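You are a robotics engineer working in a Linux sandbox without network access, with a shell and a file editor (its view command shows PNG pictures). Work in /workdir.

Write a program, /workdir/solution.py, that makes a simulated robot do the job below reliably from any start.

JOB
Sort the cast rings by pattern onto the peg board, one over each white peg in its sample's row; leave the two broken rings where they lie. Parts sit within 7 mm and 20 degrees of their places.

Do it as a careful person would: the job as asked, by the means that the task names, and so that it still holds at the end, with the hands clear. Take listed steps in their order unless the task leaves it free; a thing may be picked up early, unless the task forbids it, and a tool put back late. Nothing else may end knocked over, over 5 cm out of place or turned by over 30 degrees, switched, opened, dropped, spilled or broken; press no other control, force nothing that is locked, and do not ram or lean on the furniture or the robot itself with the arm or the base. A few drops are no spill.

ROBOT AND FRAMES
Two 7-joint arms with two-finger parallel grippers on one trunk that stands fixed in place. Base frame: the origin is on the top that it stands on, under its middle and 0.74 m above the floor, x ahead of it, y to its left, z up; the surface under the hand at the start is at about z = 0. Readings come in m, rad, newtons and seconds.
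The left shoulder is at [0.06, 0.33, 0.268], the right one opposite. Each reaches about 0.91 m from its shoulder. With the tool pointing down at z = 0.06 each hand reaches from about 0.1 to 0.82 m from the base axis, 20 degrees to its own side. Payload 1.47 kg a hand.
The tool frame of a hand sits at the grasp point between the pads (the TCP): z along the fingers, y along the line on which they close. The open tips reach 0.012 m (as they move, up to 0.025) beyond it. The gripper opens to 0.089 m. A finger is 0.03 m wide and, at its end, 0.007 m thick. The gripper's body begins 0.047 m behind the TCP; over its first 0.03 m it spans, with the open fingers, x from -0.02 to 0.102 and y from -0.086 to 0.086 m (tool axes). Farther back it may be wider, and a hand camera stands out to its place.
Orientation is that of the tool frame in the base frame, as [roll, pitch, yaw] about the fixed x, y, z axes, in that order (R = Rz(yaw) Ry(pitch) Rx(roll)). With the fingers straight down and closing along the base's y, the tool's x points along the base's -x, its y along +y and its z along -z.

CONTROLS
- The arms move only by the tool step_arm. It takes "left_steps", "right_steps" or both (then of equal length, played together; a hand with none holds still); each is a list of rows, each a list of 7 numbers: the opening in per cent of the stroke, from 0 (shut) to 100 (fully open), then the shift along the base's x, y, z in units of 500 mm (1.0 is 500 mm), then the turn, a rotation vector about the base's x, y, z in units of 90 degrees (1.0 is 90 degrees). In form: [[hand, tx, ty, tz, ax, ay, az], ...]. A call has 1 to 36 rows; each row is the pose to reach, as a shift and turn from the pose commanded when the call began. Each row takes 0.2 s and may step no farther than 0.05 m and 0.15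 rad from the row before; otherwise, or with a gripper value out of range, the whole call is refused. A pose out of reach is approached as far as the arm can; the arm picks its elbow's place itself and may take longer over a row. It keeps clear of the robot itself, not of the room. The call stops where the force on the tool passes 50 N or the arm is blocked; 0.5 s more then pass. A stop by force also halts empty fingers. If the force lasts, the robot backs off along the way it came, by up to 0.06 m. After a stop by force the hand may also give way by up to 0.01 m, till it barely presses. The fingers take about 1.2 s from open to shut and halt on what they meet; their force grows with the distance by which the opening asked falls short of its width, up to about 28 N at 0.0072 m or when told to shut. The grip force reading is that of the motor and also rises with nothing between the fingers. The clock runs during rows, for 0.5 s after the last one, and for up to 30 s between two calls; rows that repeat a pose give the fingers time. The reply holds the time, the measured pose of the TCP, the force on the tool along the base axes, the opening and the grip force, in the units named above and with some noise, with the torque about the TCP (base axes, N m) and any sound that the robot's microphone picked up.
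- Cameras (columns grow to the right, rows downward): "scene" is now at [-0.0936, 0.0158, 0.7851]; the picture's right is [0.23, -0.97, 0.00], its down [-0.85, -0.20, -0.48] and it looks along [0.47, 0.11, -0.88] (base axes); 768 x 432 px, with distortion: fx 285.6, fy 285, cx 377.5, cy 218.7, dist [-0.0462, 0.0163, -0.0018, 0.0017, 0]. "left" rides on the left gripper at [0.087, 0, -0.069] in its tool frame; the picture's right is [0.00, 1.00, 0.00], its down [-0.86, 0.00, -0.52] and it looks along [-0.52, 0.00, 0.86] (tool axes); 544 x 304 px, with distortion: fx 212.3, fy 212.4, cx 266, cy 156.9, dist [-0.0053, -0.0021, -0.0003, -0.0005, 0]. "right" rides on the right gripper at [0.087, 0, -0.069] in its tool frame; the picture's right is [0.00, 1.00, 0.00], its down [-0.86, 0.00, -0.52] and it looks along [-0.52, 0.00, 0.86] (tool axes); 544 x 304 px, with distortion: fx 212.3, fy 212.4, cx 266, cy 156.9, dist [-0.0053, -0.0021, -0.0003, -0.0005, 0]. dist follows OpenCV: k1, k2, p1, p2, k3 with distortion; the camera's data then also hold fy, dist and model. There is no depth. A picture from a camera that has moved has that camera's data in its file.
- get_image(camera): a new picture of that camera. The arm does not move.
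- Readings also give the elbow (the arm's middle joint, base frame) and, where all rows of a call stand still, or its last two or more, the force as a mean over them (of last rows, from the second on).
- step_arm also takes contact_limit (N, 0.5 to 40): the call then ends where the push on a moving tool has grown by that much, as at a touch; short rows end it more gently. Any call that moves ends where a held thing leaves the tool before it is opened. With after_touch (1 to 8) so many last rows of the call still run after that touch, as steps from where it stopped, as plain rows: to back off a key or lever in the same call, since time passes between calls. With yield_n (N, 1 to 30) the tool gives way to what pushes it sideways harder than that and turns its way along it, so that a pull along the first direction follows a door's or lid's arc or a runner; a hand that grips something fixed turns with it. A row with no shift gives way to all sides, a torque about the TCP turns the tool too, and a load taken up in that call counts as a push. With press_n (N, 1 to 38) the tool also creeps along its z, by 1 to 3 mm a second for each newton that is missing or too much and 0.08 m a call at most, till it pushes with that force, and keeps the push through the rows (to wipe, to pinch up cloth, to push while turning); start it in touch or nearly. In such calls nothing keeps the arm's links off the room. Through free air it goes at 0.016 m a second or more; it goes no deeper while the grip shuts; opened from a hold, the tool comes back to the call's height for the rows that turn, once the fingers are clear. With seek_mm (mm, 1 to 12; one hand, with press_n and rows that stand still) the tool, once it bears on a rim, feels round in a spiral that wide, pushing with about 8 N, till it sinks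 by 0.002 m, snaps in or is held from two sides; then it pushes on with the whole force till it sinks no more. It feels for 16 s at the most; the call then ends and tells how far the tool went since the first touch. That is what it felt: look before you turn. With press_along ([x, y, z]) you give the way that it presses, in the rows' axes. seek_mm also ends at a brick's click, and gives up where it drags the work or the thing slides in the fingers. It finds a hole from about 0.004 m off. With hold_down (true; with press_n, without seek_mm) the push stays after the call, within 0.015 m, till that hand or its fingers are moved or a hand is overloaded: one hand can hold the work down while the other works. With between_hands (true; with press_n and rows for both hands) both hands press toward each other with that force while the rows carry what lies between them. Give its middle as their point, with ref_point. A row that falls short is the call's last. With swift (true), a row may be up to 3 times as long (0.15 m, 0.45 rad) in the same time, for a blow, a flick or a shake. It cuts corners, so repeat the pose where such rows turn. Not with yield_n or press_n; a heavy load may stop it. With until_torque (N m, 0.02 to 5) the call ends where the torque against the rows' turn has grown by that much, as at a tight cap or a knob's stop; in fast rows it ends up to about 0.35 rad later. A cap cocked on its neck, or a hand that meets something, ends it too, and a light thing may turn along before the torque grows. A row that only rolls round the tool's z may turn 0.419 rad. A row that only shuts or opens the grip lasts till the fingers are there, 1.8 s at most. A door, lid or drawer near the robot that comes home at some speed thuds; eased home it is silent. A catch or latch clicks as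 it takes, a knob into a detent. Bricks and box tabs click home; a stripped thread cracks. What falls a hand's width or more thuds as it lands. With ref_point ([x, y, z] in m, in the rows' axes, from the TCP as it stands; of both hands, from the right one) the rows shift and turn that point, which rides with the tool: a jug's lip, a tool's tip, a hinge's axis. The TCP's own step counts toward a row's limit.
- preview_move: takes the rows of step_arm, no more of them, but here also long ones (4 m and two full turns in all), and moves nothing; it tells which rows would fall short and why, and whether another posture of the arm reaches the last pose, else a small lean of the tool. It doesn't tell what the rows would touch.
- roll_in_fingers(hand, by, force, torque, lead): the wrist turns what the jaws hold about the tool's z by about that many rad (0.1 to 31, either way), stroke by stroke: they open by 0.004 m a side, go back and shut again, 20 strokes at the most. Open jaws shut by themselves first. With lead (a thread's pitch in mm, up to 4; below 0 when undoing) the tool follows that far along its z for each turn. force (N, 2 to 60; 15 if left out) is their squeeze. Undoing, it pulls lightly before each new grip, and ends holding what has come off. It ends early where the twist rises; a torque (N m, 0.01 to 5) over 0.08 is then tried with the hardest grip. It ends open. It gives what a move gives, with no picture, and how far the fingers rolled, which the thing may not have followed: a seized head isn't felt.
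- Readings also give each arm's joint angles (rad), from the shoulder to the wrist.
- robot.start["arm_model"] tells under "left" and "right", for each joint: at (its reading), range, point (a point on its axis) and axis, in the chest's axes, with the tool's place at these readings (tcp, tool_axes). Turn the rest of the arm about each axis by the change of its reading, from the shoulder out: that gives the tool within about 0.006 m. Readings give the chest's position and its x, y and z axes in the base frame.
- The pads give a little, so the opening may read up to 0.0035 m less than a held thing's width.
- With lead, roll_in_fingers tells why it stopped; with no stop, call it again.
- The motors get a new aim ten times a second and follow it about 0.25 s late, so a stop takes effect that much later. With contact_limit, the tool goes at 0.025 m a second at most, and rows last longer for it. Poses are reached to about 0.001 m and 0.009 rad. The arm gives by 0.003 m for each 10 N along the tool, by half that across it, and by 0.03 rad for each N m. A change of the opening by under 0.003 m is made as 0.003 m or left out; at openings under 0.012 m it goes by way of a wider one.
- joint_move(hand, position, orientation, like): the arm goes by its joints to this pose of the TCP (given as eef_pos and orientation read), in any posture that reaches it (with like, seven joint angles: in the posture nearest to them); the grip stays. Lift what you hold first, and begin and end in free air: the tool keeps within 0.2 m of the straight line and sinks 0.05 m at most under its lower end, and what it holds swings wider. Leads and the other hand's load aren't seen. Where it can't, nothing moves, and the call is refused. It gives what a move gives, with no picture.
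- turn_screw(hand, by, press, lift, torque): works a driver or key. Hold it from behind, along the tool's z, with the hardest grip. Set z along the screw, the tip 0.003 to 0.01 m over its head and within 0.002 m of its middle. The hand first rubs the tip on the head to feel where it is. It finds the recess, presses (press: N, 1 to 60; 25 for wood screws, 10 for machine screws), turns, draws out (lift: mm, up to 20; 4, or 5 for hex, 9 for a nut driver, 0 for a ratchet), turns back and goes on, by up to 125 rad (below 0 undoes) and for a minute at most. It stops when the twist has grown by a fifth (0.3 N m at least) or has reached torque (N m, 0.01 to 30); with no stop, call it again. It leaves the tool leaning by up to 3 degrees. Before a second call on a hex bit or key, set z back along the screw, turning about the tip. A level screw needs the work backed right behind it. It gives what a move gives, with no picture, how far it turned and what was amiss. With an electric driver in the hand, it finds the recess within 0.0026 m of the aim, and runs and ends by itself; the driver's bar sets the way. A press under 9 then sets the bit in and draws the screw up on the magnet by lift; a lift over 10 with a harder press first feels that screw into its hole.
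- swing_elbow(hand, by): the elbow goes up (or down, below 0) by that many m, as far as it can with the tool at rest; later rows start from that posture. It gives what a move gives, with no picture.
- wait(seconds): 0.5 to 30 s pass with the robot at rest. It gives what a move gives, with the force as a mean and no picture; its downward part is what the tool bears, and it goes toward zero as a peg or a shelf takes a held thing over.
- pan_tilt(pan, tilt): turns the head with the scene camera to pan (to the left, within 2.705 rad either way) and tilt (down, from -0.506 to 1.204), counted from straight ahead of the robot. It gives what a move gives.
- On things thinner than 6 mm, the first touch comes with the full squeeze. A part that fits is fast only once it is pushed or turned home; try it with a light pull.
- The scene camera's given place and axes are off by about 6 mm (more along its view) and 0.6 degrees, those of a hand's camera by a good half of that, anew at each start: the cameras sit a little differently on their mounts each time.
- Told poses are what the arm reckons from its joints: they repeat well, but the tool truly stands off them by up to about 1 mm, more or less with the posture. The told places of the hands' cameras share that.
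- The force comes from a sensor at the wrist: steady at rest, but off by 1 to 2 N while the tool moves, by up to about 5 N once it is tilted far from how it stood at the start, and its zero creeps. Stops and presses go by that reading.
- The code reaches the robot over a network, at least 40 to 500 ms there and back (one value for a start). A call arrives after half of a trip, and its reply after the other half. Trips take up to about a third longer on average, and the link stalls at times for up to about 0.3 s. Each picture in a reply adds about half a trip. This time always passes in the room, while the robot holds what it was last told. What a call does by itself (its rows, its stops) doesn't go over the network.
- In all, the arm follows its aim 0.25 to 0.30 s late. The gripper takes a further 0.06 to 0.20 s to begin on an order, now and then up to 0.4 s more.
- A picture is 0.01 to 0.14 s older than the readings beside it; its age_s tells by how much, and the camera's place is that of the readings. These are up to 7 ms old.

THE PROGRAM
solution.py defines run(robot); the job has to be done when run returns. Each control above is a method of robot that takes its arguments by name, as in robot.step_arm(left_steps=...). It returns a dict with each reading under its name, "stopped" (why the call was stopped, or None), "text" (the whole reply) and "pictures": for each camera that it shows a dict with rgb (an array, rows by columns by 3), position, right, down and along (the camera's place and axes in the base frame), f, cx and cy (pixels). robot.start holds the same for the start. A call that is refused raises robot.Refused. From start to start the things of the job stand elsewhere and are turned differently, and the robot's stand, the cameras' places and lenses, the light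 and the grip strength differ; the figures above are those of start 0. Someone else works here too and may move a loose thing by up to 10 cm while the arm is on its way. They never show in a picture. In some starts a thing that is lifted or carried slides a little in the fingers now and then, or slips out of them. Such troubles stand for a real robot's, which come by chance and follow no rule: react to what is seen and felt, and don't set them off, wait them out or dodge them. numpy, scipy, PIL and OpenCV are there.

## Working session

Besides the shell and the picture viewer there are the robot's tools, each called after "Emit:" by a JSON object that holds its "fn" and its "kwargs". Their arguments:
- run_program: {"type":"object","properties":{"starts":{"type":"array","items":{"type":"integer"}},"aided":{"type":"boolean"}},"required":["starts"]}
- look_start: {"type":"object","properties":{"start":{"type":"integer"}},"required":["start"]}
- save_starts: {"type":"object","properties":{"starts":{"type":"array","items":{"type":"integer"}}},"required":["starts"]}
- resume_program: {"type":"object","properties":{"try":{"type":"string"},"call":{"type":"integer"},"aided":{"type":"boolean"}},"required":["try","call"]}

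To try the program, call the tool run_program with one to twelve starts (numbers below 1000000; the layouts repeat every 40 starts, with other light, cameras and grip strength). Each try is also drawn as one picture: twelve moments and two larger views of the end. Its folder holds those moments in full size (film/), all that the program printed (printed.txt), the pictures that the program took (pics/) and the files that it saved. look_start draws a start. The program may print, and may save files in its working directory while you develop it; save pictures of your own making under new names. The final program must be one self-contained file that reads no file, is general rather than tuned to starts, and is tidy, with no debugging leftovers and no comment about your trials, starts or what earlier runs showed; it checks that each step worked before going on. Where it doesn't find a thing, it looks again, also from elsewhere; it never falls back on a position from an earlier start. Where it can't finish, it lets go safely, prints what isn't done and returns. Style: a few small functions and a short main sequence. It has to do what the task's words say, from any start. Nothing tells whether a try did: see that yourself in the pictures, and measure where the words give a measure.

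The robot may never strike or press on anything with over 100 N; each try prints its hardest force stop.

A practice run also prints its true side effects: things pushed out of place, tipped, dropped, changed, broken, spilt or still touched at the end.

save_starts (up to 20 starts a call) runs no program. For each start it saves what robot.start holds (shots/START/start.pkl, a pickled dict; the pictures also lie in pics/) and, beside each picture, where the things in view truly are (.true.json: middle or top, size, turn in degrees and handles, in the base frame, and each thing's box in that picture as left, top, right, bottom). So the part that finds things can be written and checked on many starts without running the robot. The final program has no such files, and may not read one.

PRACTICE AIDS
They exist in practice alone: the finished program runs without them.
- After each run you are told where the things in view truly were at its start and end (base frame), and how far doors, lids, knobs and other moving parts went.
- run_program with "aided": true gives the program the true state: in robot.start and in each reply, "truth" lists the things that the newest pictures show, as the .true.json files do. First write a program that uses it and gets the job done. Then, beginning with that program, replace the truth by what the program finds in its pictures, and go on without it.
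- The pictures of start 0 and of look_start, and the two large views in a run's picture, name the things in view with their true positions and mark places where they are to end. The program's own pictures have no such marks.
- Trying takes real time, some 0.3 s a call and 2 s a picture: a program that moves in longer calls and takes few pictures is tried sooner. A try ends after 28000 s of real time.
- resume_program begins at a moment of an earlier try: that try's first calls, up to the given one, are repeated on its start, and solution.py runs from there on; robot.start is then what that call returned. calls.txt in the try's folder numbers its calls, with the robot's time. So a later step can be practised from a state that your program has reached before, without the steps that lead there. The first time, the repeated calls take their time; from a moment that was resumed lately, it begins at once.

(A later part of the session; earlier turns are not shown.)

```bash
cd /workdir && ls && wc -l src/*.py && cat src/10_head.py src/20_view.py
```

```text
dev
pics
runs
shots
solution.py
src
start0
   76 src/10_head.py
  258 src/20_view.py
   93 src/30_rings.py
  212 src/40_arm.py
  229 src/50_world.py
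  289 src/60_job.py
 1157 total
"""Sort the cast rings by pattern onto the peg board.

Lengths are in metres and angles in radians, in the base frame, unless a name says mm.
A tool pose is (position, rotation matrix); its heading is where the camera side points.
"""
import contextlib
import functools
import itertools
from dataclasses import dataclass

import cv2
import numpy as np
from scipy import ndimage
from scipy.linalg import block_diag
from scipy.optimize import least_squares, linear_sum_assignment
from scipy.sparse.csgraph import dijkstra
from scipy.spatial.distance import cdist
from scipy.spatial.transform import Rotation

UP = np.array([0.0, 0.0, 1.0])

# The board, in its own axes: x away from the robot, y towards the samples.
KINDS = ("band", "signet", "ribbed", "oval")        # its rows from far to near, as on the card
STRAY = "stray"                                     # a ring that has fallen so that its pattern cannot be told
WHOLE = KINDS + (STRAY,)
PEGS = np.array([[(0.048 * (1.5 - row), 0.043 * (2 - col)) for col in range(5)] for row in range(4)])
SAMPLES = PEGS[:, 0] + (0, 0.045)
BOARD_MIDDLE, BOARD_HALF = np.array([0, 0.042]), np.array([0.101, 0.153])
BOARD_TOP, PEG_HEIGHT, PEG_RADIUS = 0.014, 0.018, 0.007

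RING_RADIUS = 0.0135
EDGE_ON = 0.017                                     # a ring held at a smaller opening stands on its edge
HOVER = 0.047                                       # height of the fingertips over the top between moves

# The hand, in tool axes.
TIP = 0.025                                         # reach of the nearly shut fingers
CAMERA = np.array([0.087, 0.0, -0.069])
CAMERA_AXES = np.array([[0, 1, 0], [-0.856, 0, -0.517], [-0.517, 0, 0.856]])
WIDE, OPEN, LOOSE, SHUT = 100, 40, 33, 0            # openings in per cent


class Trouble(Exception):
    """A step did not work out."""


class NoWay(Trouble):
    """The hand cannot be brought to a pose."""


def turn(angle):
    return Rotation.from_rotvec(np.multiply.outer(angle, UP)).as_matrix()


def wrap(angle):
    return (angle + np.pi) % (2 * np.pi) - np.pi


def pointing(heading, lean=0.0):
    """The tool pointing down; a positive lean lowers the camera side."""
    heading, lean = np.broadcast_arrays(heading, lean)
    return Rotation.from_euler("xyz", np.stack([np.full(lean.shape, np.pi), lean, heading], -1)).as_matrix()


def lattice(xs, ys, z):
    x, y = np.meshgrid(xs, ys, indexing="ij")
    return np.stack([x, y, np.full(x.shape, z)], -1)


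def square(reach, step):
    return lattice(*[np.arange(-reach, reach + step / 2, step)] * 2, 0)


def disc(radius):
    return cv2.getStructuringElement(cv2.MORPH_ELLIPSE, (2 * radius + 1,) * 2)


# ---------------------------------------------------------------- pictures

class View:
    """A picture with its camera; mount (shift, turn) corrects the camera's given place."""

    def __init__(self, picture, mount=np.zeros(6), hand=True):
        self.picture, self.hand = picture, hand
        self.rgb = picture["rgb"].astype(np.float32)
        self.red = self.rgb[..., 0].copy()
        self.usable = np.ones(self.rgb.shape[:2], np.float32)
        if hand:
            self.usable[int(picture["cy"]) + 15:] = 0     # the fingers fill the lower part
        self.remount(mount)

    def remount(self, mount):
        axes = np.array([self.picture[k] for k in ("right", "down", "along")])
        self.place = self.picture["position"] + mount[:3] @ axes
        self.axes = Rotation.from_rotvec(mount[3:]).as_matrix() @ axes
        return self

    def project(self, points):
        p = self.picture
        k1, k2, p1, p2, _ = p["dist"]
        local = (points - self.place) @ self.axes.T
        x, y = (np.clip(local[..., i] / np.maximum(local[..., 2], 1e-3), -2, 2) for i in (0, 1))
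        r2 = x * x + y * y
        gain = 1 + k1 * r2 + k2 * r2 * r2 + 2 * p1 * y + 2 * p2 * x
        return np.stack([p["f"] * (x * gain + p2 * r2) + p["cx"], p["fy"] * (y * gain + p1 * r2) + p["cy"]], -1)

    def sample(self, image, points):
        """The image's values where these points appear; 0 outside the picture."""
        pixels = self.project(points).astype(np.float32).reshape(-1, 2)
        padded = np.pad(pixels, ((0, 1024 - len(pixels) % 1024), (0, 0))).reshape(-1, 1024, 2)
        values = cv2.remap(image, padded, None, cv2.INTER_LINEAR).reshape(-1, *image.shape[2:])
        return values[:len(pixels)].reshape(points.shape[:-1] + image.shape[2:])

    def sees(self, points):
        return self.sample(self.usable, points) > 0.99

    def covers(self, spots, reach):
        """Whether each spot shows with room around it, from no more than this tangent off the vertical."""
        corners = spots + square(0.02, 0.04).reshape(4, 1, 3)
        return self.sees(corners).all(0) & (np.linalg.norm((spots - self.place)[:, :2], axis=1) < reach * self.place[2])

    def green(self):
        """1 where the picture shows the green top."""
        r, g, b = cv2.split(cv2.GaussianBlur(self.rgb, (0, 0), 0.8) + 2)
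        return ((g > 1.45 * r) & (g > 1.02 * b)).astype(np.float32)


def blobs(mask, points):
    """Middle and extents (short, long) of each patch of a mask laid over a lattice of points."""
    step = np.linalg.norm(points[0, 0] - points[0, 1])
    labels, _ = ndimage.label(mask, np.ones((3, 3)))
    for number, box in enumerate(ndimage.find_objects(labels), 1):
        inside = labels[box] == number
        sides = cv2.minAreaRect(np.argwhere(inside))[1]
        yield points[box][inside].mean(0), (np.sort(sides) + 1) * step


def climb(score, start, steps, rounds=8):
    """The best value of a score near a start, and where it is, by ever finer steps."""
    moves = np.array(list(itertools.product(*[(-s, 0, s) if s else (0,) for s in steps])))
    for k in range(rounds):
        tries = start + moves * 0.7 ** k
        values = score(tries)
        start = tries[values.argmax()]
    return values.max(), start


# ---------------------------------------------------------------- the board

@dataclass
class Board:
    pose: np.ndarray                                # x, y, turn

    def at(self, spots, height=0.0):
        spots = np.asarray(spots, float)
        flat = spots @ turn(self.pose[2])[:2, :2].T + self.pose[:2]
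        return np.concatenate([flat, np.full(flat.shape[:-1] + (1,), BOARD_TOP + height)], -1)

    def outside(self, points):
        """How far points lie beyond the board's edge; below 0 over the board."""
        local = (points[..., :2] - self.pose[:2]) @ turn(self.pose[2])[:2, :2]
        return (np.abs(local - BOARD_MIDDLE) - BOARD_HALF).max(-1)


def spot_board(view):
    """The board's rough place, from its red samples and white pegs in the scene picture."""
    points = lattice(np.arange(0.1, 0.7, 0.002), np.arange(-0.45, 0.45, 0.002), BOARD_TOP + 0.01)
    r, g, b = cv2.split(view.sample(view.rgb, points))
    red = np.clip((r - np.maximum(g, b)) / (r + 20), 0, None)
    dots = ndimage.gaussian_filter(red, 2)
    peaks = points[(dots == ndimage.maximum_filter(dots, 11)) & (dots > 0.15)][:, :2]
    best = None
    for far, near in itertools.permutations(peaks, 2):
        angle = np.arctan2(*(far - near)[::-1])
        if abs(np.linalg.norm(far - near) - 0.144) > 0.012 or abs(angle) > np.pi / 3:
            continue
        board = Board(np.array([*(far + near) / 2 - turn(angle)[:2, :2] @ SAMPLES.mean(0), angle]))
        misfit = cdist(board.at(SAMPLES)[:, :2], peaks).min(1).max()
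        pegs, gaps = (view.sample(view.rgb[..., 0], board.at(PEGS - shift, 0.01)).mean() for shift in (0, (0, 0.02)))
        if misfit < 0.008 and (best is None or pegs / gaps > best[0]):
            best = pegs / gaps, board
    return best[1] if best and best[0] > 1.1 else None


def peg_marks(view, board):
    """The pixel at the middle of each peg (row, column) that shows near its expected place."""
    marks = {}
    for row, col in np.ndindex(PEGS.shape[:2]):
        points = square(0.024, 0.0004) + board.at(PEGS[row, col], 0.0085)
        patch = view.sample(view.rgb[..., 0], points)
        dark, light = np.percentile(patch, (25, 95))
        if light < 1.4 * dark:
            continue
        solid = cv2.morphologyEx((patch > dark + 0.3 * (light - dark)).astype(np.uint8), cv2.MORPH_OPEN, disc(9))
        for middle, (short, long) in blobs(solid, points):
            around = square(0.008, 0.016) + middle
            if 0.012 < short < 0.019 and long < 0.034 and view.sees(around).all() \
                    and np.linalg.norm(middle - points[60, 60]) < 0.012:
                marks[row, col] = view.project(middle)
    return marks


MOUNT_PLAY = np.repeat([0.01, 0.015], 3)            # a mount error that weighs as much as a pixel


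def fit_board(views, board, mount, calibrate):
    """Refine the board's place on its pegs and, if asked, the camera's mount along with it."""
    if len(views) < 3:
        raise Trouble("the camera does not get over the board")
    shifts = square(0.027, 0.003).reshape(-1, 3)
    tops = board.at(PEGS.reshape(-1, 2), 0.0085) + shifts[:, None]
    white = sum(view.sample(cv2.GaussianBlur(view.rgb.min(2), (0, 0), 3) * view.usable, tops).sum(1) for view in views)
    board = Board(board.pose + shifts[white.argmax()])
    guess = np.concatenate([board.pose, mount if calibrate else []])
    for _ in range(2):
        marks = [peg_marks(view, board) for view in views]
        if sum(len(m) >= 6 for m in marks) < 3:
            raise Trouble("too few pegs are in sight")

        def errors(x):
            found = []
            for view, seen in zip(views, marks):
                view.remount(x[3:] if calibrate else mount)
                pixels = view.project(Board(x[:3]).at(PEGS, 0.0085))
                found += [pixels[peg] - pixel for peg, pixel in seen.items()]
            return np.append(found, x[3:] / MOUNT_PLAY[:len(x) - 3])

        guess = least_squares(errors, guess, loss="soft_l1", f_scale=0.5, x_scale=0.001).x
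        misfit, board = np.median(np.abs(errors(guess))), Board(guess[:3])
    if misfit > (1.0 if calibrate else 2.0):
        raise Trouble("the pegs do not fit the board's pattern")
    print("DBG board", board.pose, "mount", guess[3:] * 1000, "misfit", misfit, [len(m) for m in marks])
    return board, guess[3:] if calibrate else mount


# ---------------------------------------------------------------- the room

CELL = 0.005
FLOOR = lattice(np.arange(-0.2, 0.95, CELL), np.arange(-0.8, 0.8, CELL), 0.0)
LEVELS = np.arange(0, 0.4, CELL)
CARD_HALF = 0.21                                    # half the width of a card; it leans at 60 degrees
MAST = ((0, 0, 0), (0, 0, 0.07), 0.06), ((0.06, 0, 0.1), (-0.03, 0, 0.1), 0.035), ((0, 0, 0.1), (-0.1, 0, 0.7), 0.03)


def beads(start, end, radius):
    """A rod as a row of spheres (x, y, z, radius)."""
    count = int(np.linalg.norm(np.subtract(end, start)) / max(radius * 0.7, 0.006)) + 2
    return np.linspace((*start, radius), (*end, radius), count)


def fit_card(view, board):
    """Place and turn of the lower edge of the card that leans behind the board; None if it does not show."""
    slope = np.array([0.5, 0, np.sqrt(0.75)])
    edges = [((0, y, 0), slope) for y in np.linspace(-0.2, 0.2, 24)]
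    edges += [(slope * up + (0, side * CARD_HALF, 0), (0, -side, 0)) for side in (1, -1) for up in np.linspace(0.01, 0.11, 12)]
    points, inward = map(np.array, zip(*edges))

    def contrast(poses):
        on, off = ((points + inward * k) @ turn(-poses[:, 2]) + poses[:, None] * (1, 1, 0) + 0.002 * UP for k in (0.003, -0.003))
        on, off = view.sample(view.red, on), view.sample(view.red, off)
        return ((on - off) / (on + off + 1)).mean(1)

    tries = np.array(list(itertools.product(np.arange(0.1, 0.2, 0.004), np.arange(-0.08, 0.16, 0.006), np.arange(-0.12, 0.13, 0.02))))
    tries += board.pose * (1, 1, 0)
    score, pose = climb(contrast, tries[contrast(tries).argmax()], (0.002, 0.003, 0.01))
    print("DBG card", round(score, 2), pose)
    return pose if score > 0.25 else None


class Room:
    """The walls, the leaning cards and whatever else covers the green top, first from the scene camera."""

    def __init__(self, views, board):
        self.free, self.seen = board.outside(FLOOR) < 0.02, np.zeros(FLOOR.shape[:2], bool)
        self.cards = np.zeros((0, 3), int)
        for view in views:
            self.add(view)
        parts, _ = ndimage.label(~self.ground() & (FLOOR[..., 0] > board.pose[0]))
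        hidden = parts == parts[-1, FLOOR.shape[1] // 2]
        depth, card = hidden * np.cumsum(hidden, 0) * CELL, fit_card(views[-1], board)
        if card is not None:
            x, y, _ = np.moveaxis((FLOOR - card * (1, 1, 0)) @ turn(card[2]), -1, 0)
            depth = np.where(np.abs(y) < CARD_HALF + 0.08, (x + 0.008) * (np.abs(y) < CARD_HALF + 0.006), depth)
        height = np.minimum(0.01 + depth * np.sqrt(3), 0.27) * (depth > 0) * (FLOOR[..., 0] < board.pose[0] + 0.4)
        self.cards = np.argwhere(LEVELS < height[..., None])
        for view in views:
            self.add(view)
        self.measure()

    def add(self, view):
        """Whatever lies in front of the green top is free, as is ground with only small things on it."""
        green = view.green() * view.usable
        free = cv2.morphologyEx((view.sample(green, FLOOR) > 0.5).astype(np.uint8), cv2.MORPH_OPEN, disc(1))
        free = cv2.morphologyEx(free, cv2.MORPH_CLOSE, np.ones((9, 9)))
        self.free |= cv2.erode(free, disc(1 if view.hand else 3)) > 0
        self.seen |= view.sees(FLOOR)
        top = cv2.erode(ndimage.binary_fill_holes(green).astype(np.float32), disc(4), borderValue=0)
        self.cards = self.cards[view.sample(top, self.cards * CELL + FLOOR[0, 0]) < 0.99]

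    def ground(self):
        return ndimage.binary_closing(self.free, np.ones((7, 7)))

    def measure(self):
        free, x, y = self.ground(), FLOOR[..., 0], FLOOR[..., 1]
        back, left = x[free.sum(1) >= 6, 0].max(), y[0, free[x[:, 0] > 0.1].sum(0) >= 6].max()
        solid = (~free & self.seen & (x > 0.2))[..., None] & (LEVELS < 0.055)
        solid[tuple(self.cards.T)] = True
        solid[y > left] = False
        solid[(x > back) | (y > left + 0.012)] = True     # the side wall stands off the top's edge
        print("DBG walls", round(back, 3), round(left, 3), len(self.cards))
        self.distances = ndimage.distance_transform_edt(~solid, CELL).astype(np.float32) - CELL / 2

    def gaps(self, points):
        cells = np.moveaxis((points - FLOOR[0, 0]) / CELL, -1, 0)
        return ndimage.map_coordinates(self.distances, cells, order=1, mode="nearest")


def find_specks(view, board, height=0.005):
    """Places of ring-sized shiny things on the green top."""
    points = lattice(np.arange(-0.05, 0.8, 0.001), np.arange(-0.6, 0.6, 0.001), height)
    green, (r, g, _) = view.green(), cv2.split(cv2.GaussianBlur(view.rgb, (0, 0), 0.7))
    if green.mean() < 0.02:
        return []
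    pale = view.sample((r - g * np.median((r / (g + 1))[green > 0])) / np.median(g[green > 0]), points)
    pale = ndimage.binary_propagation(pale > 0.4, mask=(pale > 0.15) & (board.outside(points) > 0.003))
    pale = cv2.morphologyEx(pale.astype(np.uint8), cv2.MORPH_CLOSE, disc(3))
    found = []
    for middle, (short, long) in blobs(pale, points):
        around = middle + 0.022 * np.array([turn(a)[0] for a in np.arange(0, 6.28, 0.4)])
        if short > 0.009 and 0.017 < long < 0.045 and np.hypot(*(middle - view.place)[:2]) < 1.8 * view.place[2] \
                and view.sees((around + 2 * middle) / 3).all() and view.sample(green, around).mean() > 0.5:
            found.append(middle * (1, 1, 0))
    return found
```

```bash
cd /workdir && cat src/30_rings.py src/40_arm.py
```

```text
# ---------------------------------------------------------------- the rings

# Each pattern from head to tail, in mm: outer radii and half widths.
HOLE = 9.45
SHAPES = {
    "band": ((11.7, 12.7, 11.5, 12.1, 11.5, 12.1, 11.5, 12.1, 11.5), (2.9, 2.4, 2.4, 2.4, 2.5)),
    "signet": ((12.4, 12.7, 11.9, 11.4, 11.4, 11.4, 11.4, 11.4, 11.4), (4.7, 2.1, 1.2, 1.25, 1.25)),
    "ribbed": ((12.0, 12.0, 12.2, 11.9, 11.5, 11.2, 11.2, 11.2, 11.2), (6.0, 5.6, 4.2, 2.8, 2.0, 1.85, 1.85, 1.85, 1.85)),
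    "oval": ((12.5, 13.0, 12.5, 12.0, 11.9, 11.8, 11.8, 11.8, 11.8), (8.3, 7.0, 4.9, 4.25, 4.0)),
    "broken": ((11.5, 11.5, 11.4, 11.3, 11.3, 11.3, 11.3, 11.3, 11.3), (6.5, 4.4, 2.2, 2.0, 1.5))}


@dataclass(eq=False)
class Ring:
    place: np.ndarray                               # on the surface, under its middle
    head: float = 0.0                               # where its wide part points
    kind: str = None
    peg: tuple = None
    fits: dict = None                               # likeness and pose for each pattern
    moves: int = 0                                  # how often it has been set down on the top

    def pose(self):
        return np.append(self.place, self.head)


@functools.cache
def rim_template(kind):
    """Points on and beside the bright upper rim of a ring lying with its head along x, and their shades."""
    angle, radius = (a.ravel() for a in np.meshgrid(np.radians(np.arange(-180, 180, 7.5)), np.arange(8, 16, 0.6)))
    x, y = radius * np.cos(angle), radius * np.sin(angle)
    outer, z = (np.interp(np.abs(angle), np.linspace(0, np.pi, len(table)), table) for table in SHAPES[kind])
    inside = np.minimum(radius - HOLE, outer - radius)
    near = inside > -1.5
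    if kind == "signet":
        nub = np.minimum(1.6 - np.abs(y), 1.3 - np.abs(x - 13.6))
        z, inside, near = np.where(nub > inside, 1.6, z), np.maximum(inside, nub), near | (nub > -1.5)
    if kind == "broken":
        inside = np.minimum(inside, (2.4 - np.abs(angle)) * radius)
    head, *_, tail = SHAPES[kind][1]
    tilt = Rotation.from_euler("y", np.arctan((tail - head) / 22))
    points = tilt.apply(np.column_stack([x, y, z])) + (0, 0, (head + tail) / 2)
    shades = np.clip(0.5 + inside[near] / 1.2, 0, 1)
    return points[near] / 1000, (shades - shades.mean()) / shades.std()


def likeness(views, kind, poses):
    """How well (-1 to 1) the pictures show this kind of ring at each pose (x, y, z, head)."""
    points, shades = rim_template(kind)
    points = points @ turn(-poses[:, 3]) + poses[:, None, :3]
    seen = np.array([view.sample(view.red, points) for view in views])
    shared = ((seen - seen.mean(2, keepdims=True)) / (seen.std(2, keepdims=True) + 1)).min(0)   # glints differ
    return shared @ shades / len(shades) / (shared.std(1) + 0.01)


def match(views, kind, place, reach=0.006):
    """The likeness and pose of the best fit of this kind of ring near a place."""
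    score = functools.partial(likeness, views, kind)
    shifts = np.arange(-reach, reach + 1e-4, 0.0015)
    tries = np.array(list(itertools.product(shifts, shifts, [0], np.radians(np.arange(0, 360, 45))))) + (*place, 0)
    _, pose = climb(score, tries[score(tries).argmax()], (0.0007, 0.0007, 0, 0.2), 4)
    starts = pose + np.outer(np.radians(np.arange(0, 360, 45)), (0, 0, 0, 1))
    best, pose = max((climb(score, start, (0.0007, 0.0007, 0, 0.15)) for start in starts), key=lambda fit: fit[0])
    return best, climb(lambda poses: sum(likeness([view], kind, poses) for view in views), pose, (0.0004, 0.0004, 0, 0.1))[1]


def loop_share(view, places, kind):
    """By how much more of a circle round each place on the board is bright at a ring's rim than outside it."""
    radii = np.append(np.arange(0.01, 0.0126, 0.0005), 0.018)
    circles = turn(np.radians(np.arange(0, 360, 15)))[:, None, :, 0] * radii[:, None]
    shades = view.sample(view.red, places[:, None, None] + circles + 0.002 * np.median(SHAPES[kind][1]) * UP)
    dark, light = np.percentile(view.sample(view.red, places[:, None, None] + square(0.018, 0.006)), (30, 97))
    bright = shades > dark + 0.3 * (light - dark)
    return bright[..., :-1].any(2).mean(1) - bright[..., -1].mean(1) / 2


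def find_strays(views, bare_views, board, bare_board, rings):
    """Places on the board, away from these rings, that have turned bright since it was bare."""
    spots = lattice(*[np.arange(-half, half, 0.001) for half in BOARD_HALF], 0)[..., :2] + BOARD_MIDDLE
    points, (votes, sights) = board.at(spots, 0.006), np.zeros((2, *spots.shape[:2]))
    known = np.reshape([ring.place + height * UP for ring in rings for height in (0, 0.008, 0.016)], (-1, 3))
    for stance in views.keys() & bare_views.keys():
        view, bare = views[stance], bare_views[stance]
        before = bare.sample(bare.red, bare_board.at(spots, 0.006))
        shown = view.sees(points) & bare.sees(bare_board.at(spots, 0.006))
        gain = view.sample(view.red, points) - ndimage.maximum_filter(before, 3)
        hiding = view.place + (known - view.place) * (points[0, 0, 2] - view.place[2]) / (known[:, 2:] - view.place[2])
        clear = shown & (cdist(points.reshape(-1, 3), hiding).min(1, initial=1) > 0.016).reshape(shown.shape)
        votes, sights = votes + clear * (gain > 0.2 * np.percentile(before[shown], 98)), sights + clear
    share = cv2.filter2D(votes / np.maximum(sights, 1), -1, disc(13) / disc(13).sum(), borderType=cv2.BORDER_CONSTANT)
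    share = ndimage.gaussian_filter(share, 2)
    return points[(share == ndimage.maximum_filter(share, 25)) & (share > 0.11)]


# ---------------------------------------------------------------- the arms

# Rods (link, from, to, radius) that wrap the right arm standing upright, measured from its shoulder.
ARM_RODS = (
    (0, (0, 0, 0), (0, 0.09, 0), 0.055),
    (1, (0, 0.09, 0), (0, 0.09, 0.08), 0.055), (1, (0, 0.09, 0.08), (0, 0, 0.18), 0.055),
    (2, (0, 0, 0.2), (0.052, 0, 0.293), 0.07), (2, (0.052, 0, 0.293), (0.052, -0.06, 0.293), 0.076),
    (3, (0.052, -0.06, 0.293), (-0.025, -0.06, 0.35), 0.07), (3, (-0.025, -0.06, 0.35), (-0.025, 0, 0.44), 0.065),
    (4, (-0.025, 0, 0.44), (-0.025, 0, 0.52), 0.056), (4, (-0.025, 0, 0.52), (-0.025, -0.055, 0.635), 0.05),
    (5, (-0.025, 0, 0.635), (-0.101, 0, 0.635), 0.055), (5, (-0.101, 0, 0.635), (-0.101, 0, 0.73), 0.052))
# Rods (from, to, radius) that wrap the half open hand, in tool axes; mirrored in y.
HAND_RODS = (
    ((0.011, 0.0215, 0.021), (-0.011, 0.0215, 0.021), 0.005), ((0.01, 0.0215, 0.013), (0.01, 0.025, -0.02), 0.007),
    ((-0.01, 0.0215, 0.013), (-0.01, 0.025, -0.02), 0.007), ((0.004, 0.0275, 0.011), (-0.004, 0.0275, 0.011), 0.005),
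    ((0, 0.025, 0.006), (0, 0.027, -0.01), 0.008), ((0, 0.033, -0.028), (0, 0.06, -0.06), 0.023),
    ((0, 0.025, -0.075), (0, 0.02, -0.1), 0.034), ((0, 0, -0.11), (0, 0, -0.15), 0.048),
    ((-0.045, 0.018, -0.1), (-0.045, 0.018, -0.15), 0.016),
    ((0.092, 0, -0.077), (0.092, 0, -0.077), 0.028), ((0.092, 0, -0.077), (0.03, 0, -0.14), 0.018))


def hand_beads(opening):
    """Spheres that wrap the hand, in tool axes."""
    half = np.vstack([beads(*rod) for rod in HAND_RODS])
    half[:, 1:3] += np.outer(np.clip(half[:, 2] / 0.04 + 1.5, 0, 1), (0.028, -0.012)) * (opening - OPEN) / (WIDE - OPEN)
    return np.vstack([half, half * (1, -1, 1, 1)])


class Arm:
    """One arm with its elbow kept up: kinematics, clearance and moves."""

    def __init__(self, robot, side, world):
        self.robot, self.side, self.world = robot, side, world
        self.mirror = -1 if side == "left" else 1
        self.mount, self.offset = np.zeros(6), np.zeros(3)  # errors of its camera, and of the board's pose as it sees it
        self.opening, self.bare_views = WIDE, {}
        model = robot.start["arm_model"][side]
        self.limits = np.array(model["range"])
        self.pivots = np.array(model["point"]) + robot.start["chest position"]
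        self.axles = np.array(model["axis"]) / np.linalg.norm(model["axis"], axis=1, keepdims=True)
        turns, shifts = (m[0] for m in self.links(-np.array([model["at"]])))
        self.pivots = np.einsum("lij,lj->li", turns, self.pivots) + shifts
        self.axles = np.einsum("lij,lj->li", turns, self.axles)
        self.tcp = turns[6] @ (np.array(model["tcp"]) + robot.start["chest position"]) + shifts[6]
        self.tool = turns[6] @ np.array(model["tool_axes"]).T
        self.base = self.pivots[0] * (1, 1, 0)
        flip = np.array([1, self.mirror, 1])
        rods = [(link, beads(self.pivots[0] + a * flip, self.pivots[0] + b * flip, r)) for link, a, b, r in ARM_RODS]
        self.bead_link = np.concatenate([[link] * len(b) for link, b in rods] + [[6] * len(hand_beads(OPEN))])
        self.beads = {opening: np.vstack([b for _, b in rods] + [hand_beads(opening) @ block_diag(self.tool.T, 1) + (*self.tcp, 0)])
                      for opening in (LOOSE, OPEN, WIDE)}
        self.rest = self.base + (0.32, 0, 0.2), pointing(self.mirror * -2.0)
        self.rest_posture = self.solve(self.rest[0][None], self.rest[1][None])[0][0]
        self.note(robot.start, settled=False)

    def links(self, postures):
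        """Each link's turn and shift away from the upright posture."""
        rotation, shift, turns, shifts = np.eye(3), np.zeros(3), [], []
        for pivot, axle, angles in zip(self.pivots, self.axles, postures.T):
            step = Rotation.from_rotvec(angles[:, None] * axle).as_matrix()
            shift = shift + (rotation @ (pivot - step @ pivot)[..., None])[..., 0]
            rotation = rotation @ step
            turns.append(rotation)
            shifts.append(shift)
        return np.stack(turns, 1), np.stack(shifts, 1)

    def pose_of(self, posture):
        turns, shifts = self.links(posture[None])
        return turns[0, 6] @ self.tcp + shifts[0, 6], turns[0, 6] @ self.tool

    def solve(self, positions, rotations):
        """Postures for these tool poses, and which of them are in reach."""
        wrist = positions - 0.2 * rotations[:, :, 2] - self.base
        bearing = np.arctan2(wrist[:, 1], wrist[:, 0])
        postures = np.tile([0, 0, 0, 2.4, 0, 0.8, 0], (len(positions), 1))
        postures[:, 0] = self.mirror * bearing
        postures[:, 6] = self.mirror * wrap(bearing - np.arctan2(rotations[:, 1, 0], rotations[:, 0, 0]))
        moving = [0, 1, 3, 4, 5, 6]
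        for k in range(11):
            if k == 5 and self.side == "left":          # a shoulder that leans back tucks its elbow in, off the wall
                postures[:, 2] = np.clip(-postures[:, 1], 0, 0.4)
            turns, shifts = self.links(postures)
            tcp = turns[:, 6] @ self.tcp + shifts[:, 6]
            twist = Rotation.from_matrix(rotations @ (turns[:, 6] @ self.tool).transpose(0, 2, 1)).as_rotvec()
            error = np.hstack([positions - tcp, twist])
            axles = np.einsum("nlij,lj->nli", turns, self.axles)
            levers = tcp[:, None] - np.einsum("nlij,lj->nli", turns, self.pivots) - shifts
            slopes = np.concatenate([np.cross(axles, levers), axles], 2)[:, moving]
            step = np.linalg.solve(slopes @ slopes.transpose(0, 2, 1) + 1e-6 * np.eye(6), slopes @ error[..., None])[..., 0]
            postures[:, moving] += step / np.maximum(1, np.abs(step).max(1, keepdims=True) / 0.5)
        postures[:, 6] = wrap(postures[:, 6])
        within = ((postures > self.limits[:, 0] + 0.08) & (postures < self.limits[:, 1] - 0.08)).all(1)
        return postures, within & (np.abs(error).max(1) < 1e-3) & (postures[:, 5] > 0.2)

    def spheres(self, postures, opening=OPEN):
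        """The middles, in each posture, and the radii of the spheres that wrap the arm."""
        turns, shifts = (m[:, self.bead_link] for m in self.links(postures))
        return np.einsum("nbij,bj->nbi", turns, self.beads[opening][:, :3]) + shifts, self.beads[opening][:, 3]

    def clearance(self, postures, ring=None, opening=OPEN):
        """The least gap, in each posture, to the room, the robot itself and the rings."""
        middles, radii = self.spheres(postures, opening)
        outer, inner = self.bead_link >= 5, self.bead_link <= 1
        gaps = self.world.gaps(middles[:, ~inner], self, ring) - radii[~inner]
        walls = self.world.room.gaps(middles[:, inner]) - radii[inner]
        own = np.linalg.norm(middles[:, outer, None] - middles[:, None, inner], axis=3) - radii[outer, None] - radii[inner]
        return np.min([gaps.min(1), walls.min(1), own.min((1, 2)) - 0.015], 0)

    def feasible(self, positions, rotations, ring=None, opening=OPEN):
        postures, good = self.solve(positions, rotations)
        if good.any():
            good[good] = self.clearance(postures[good], ring, opening) > 0
        return postures, good

    def route(self, start, goal):
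        """The shortest chain of clear straight joint moves between two postures, or None."""
        hubs = [(self.base + turn(self.mirror * a) @ (0.32, 0, 0.13), pointing(self.mirror * a)) for a in (0, 0.5, 1)]
        spots = hubs + [(p + shift, r) for p, r in map(self.pose_of, (start, goal))
                        for shift in (0.02 * UP, 0.07 * UP, (hubs[1][0] - p) / 2)]
        stops, good = self.solve(*map(np.array, zip(*spots)))
        stops = [start, goal] + [np.append(stop[:6], end[6]) for stop in stops[good] for end in (start, goal)]
        lengths = cdist(stops, stops, "chebyshev") + cdist(np.array(stops)[:, :6], np.array(stops)[:, :6]) + 0.5
        least, clear = min(0.009, *self.clearance(np.array([start, goal]))) - 0.003, set()
        while True:
            before, chain = dijkstra(lengths, indices=1, return_predecessors=True)[1], [0]
            while chain[-1] > 1 or len(chain) == 1:
                chain.append(before[chain[-1]])
            if chain[-1] < 0:
                return None
            for a, b in set(zip(chain, chain[1:])) - clear:
                way = np.linspace(stops[a], stops[b], int(np.abs(stops[b] - stops[a]).max() / 0.03) + 3)
                if self.clearance(way).min() <= least:
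                    lengths[a, b] = lengths[b, a] = np.inf
                    break
                clear.add((a, b))
            else:
                return [stops[i] for i in chain[1:]]

    def note(self, reply, settled=True):
        self.measured = np.array(reply[f"{self.side}_eef_pos"])
        self.posture = np.array(reply[f"{self.side}_joint angles"])
        self.width = reply[f"{self.side}_grip_width"]
        if not settled:
            self.position = self.measured
            self.rotation = Rotation.from_euler("xyz", reply[f"{self.side}_orientation"]).as_matrix()

    def swing(self, posture, pose=None, splits=1):
        """One straight joint move; in halves where the robot refuses it whole."""
        position, rotation = pose or self.pose_of(posture)
        try:
            reply = self.robot.joint_move(hand=self.side, position=position.tolist(), like=posture.tolist(),
                                          orientation=Rotation.from_matrix(rotation).as_euler("xyz").tolist())
        except self.robot.Refused as refusal:
            print("DBG refused", self.side, self.posture, posture, position, refusal)
            if not splits:
                raise NoWay(f"a move was refused: {refusal}") from None
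            self.swing((self.posture + posture) / 2, None, splits - 1)
            return self.swing(posture, pose, splits - 1)
        self.position, self.rotation = position, rotation
        self.note(reply, settled=not reply["stopped"])
        if np.abs(self.posture - posture).max() > 0.15: print("DBG posture off", self.posture, posture)
        if reply["stopped"]:
            print("DBG swing stop", self.measured, self.width)
            raise Trouble(reply["stopped"])

    def travel(self, position, rotation):
        """Go to a pose through free air, with the other arm at its rest."""
        other = self.world.other(self)
        if np.linalg.norm(other.position - other.rest[0]) > 0.01:
            other.travel(*other.rest)
        if np.allclose(self.position, position) and np.allclose(self.rotation, rotation):
            return
        goal, good = self.feasible(position[None], rotation[None])
        way = self.route(self.posture, goal[0]) if good[0] else None
        if way is None:
            raise NoWay("there is no clear way")
        for posture in way[:-1]:
            self.swing(posture)
        self.swing(goal[0], (position, rotation))

    def rows(self, position, rotation, stride):
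        shift = position - self.position
        twist = Rotation.from_matrix(rotation @ self.rotation.T).as_rotvec()
        count = int(np.clip(max(np.linalg.norm(shift) / stride, np.linalg.norm(twist) / 0.1), 0, 35)) + 1
        rows = [[self.opening, *shift / 0.5 * k, *twist / (np.pi / 2) * k] for k in np.linspace(0, 1, count + 1)[1:]]
        return {f"{self.side}_steps": np.array(rows).tolist()}

    def slide(self, position, rotation=None, touch=None):
        """Go straight to a pose; with touch (N), stop at a contact and tell whether there was one."""
        rotation = self.rotation if rotation is None else rotation
        guard = {"contact_limit": touch} if touch else {}
        reply = self.robot.step_arm(**self.rows(position, rotation, 0.003 if touch else 0.02), **guard)
        self.position, self.rotation = position, rotation
        short = np.linalg.norm(reply[f"{self.side}_eef_pos"] - position) > 0.004
        self.note(reply, settled=not (reply["stopped"] or short))
        if reply["stopped"]: print("DBG stop", reply["stopped"][:90], self.measured, self.width)
        touched = bool(touch) and "force on the tool" in (reply["stopped"] or "")
        if (reply["stopped"] or short) and not touched:
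            raise Trouble(reply["stopped"] or "the hand fell short")
        return touched

    def grip(self, opening):
        self.opening = opening
        self.note(self.robot.step_arm(**{f"{self.side}_steps": [[opening, 0, 0, 0, 0, 0, 0]] * 2}))

    def holding(self):
        return self.opening == SHUT and 0.002 < self.width < 0.029

    def look(self, pose):
        self.travel(*pose)
        return View(self.robot.get_image(camera=self.side)["pictures"][self.side], self.mount)
```

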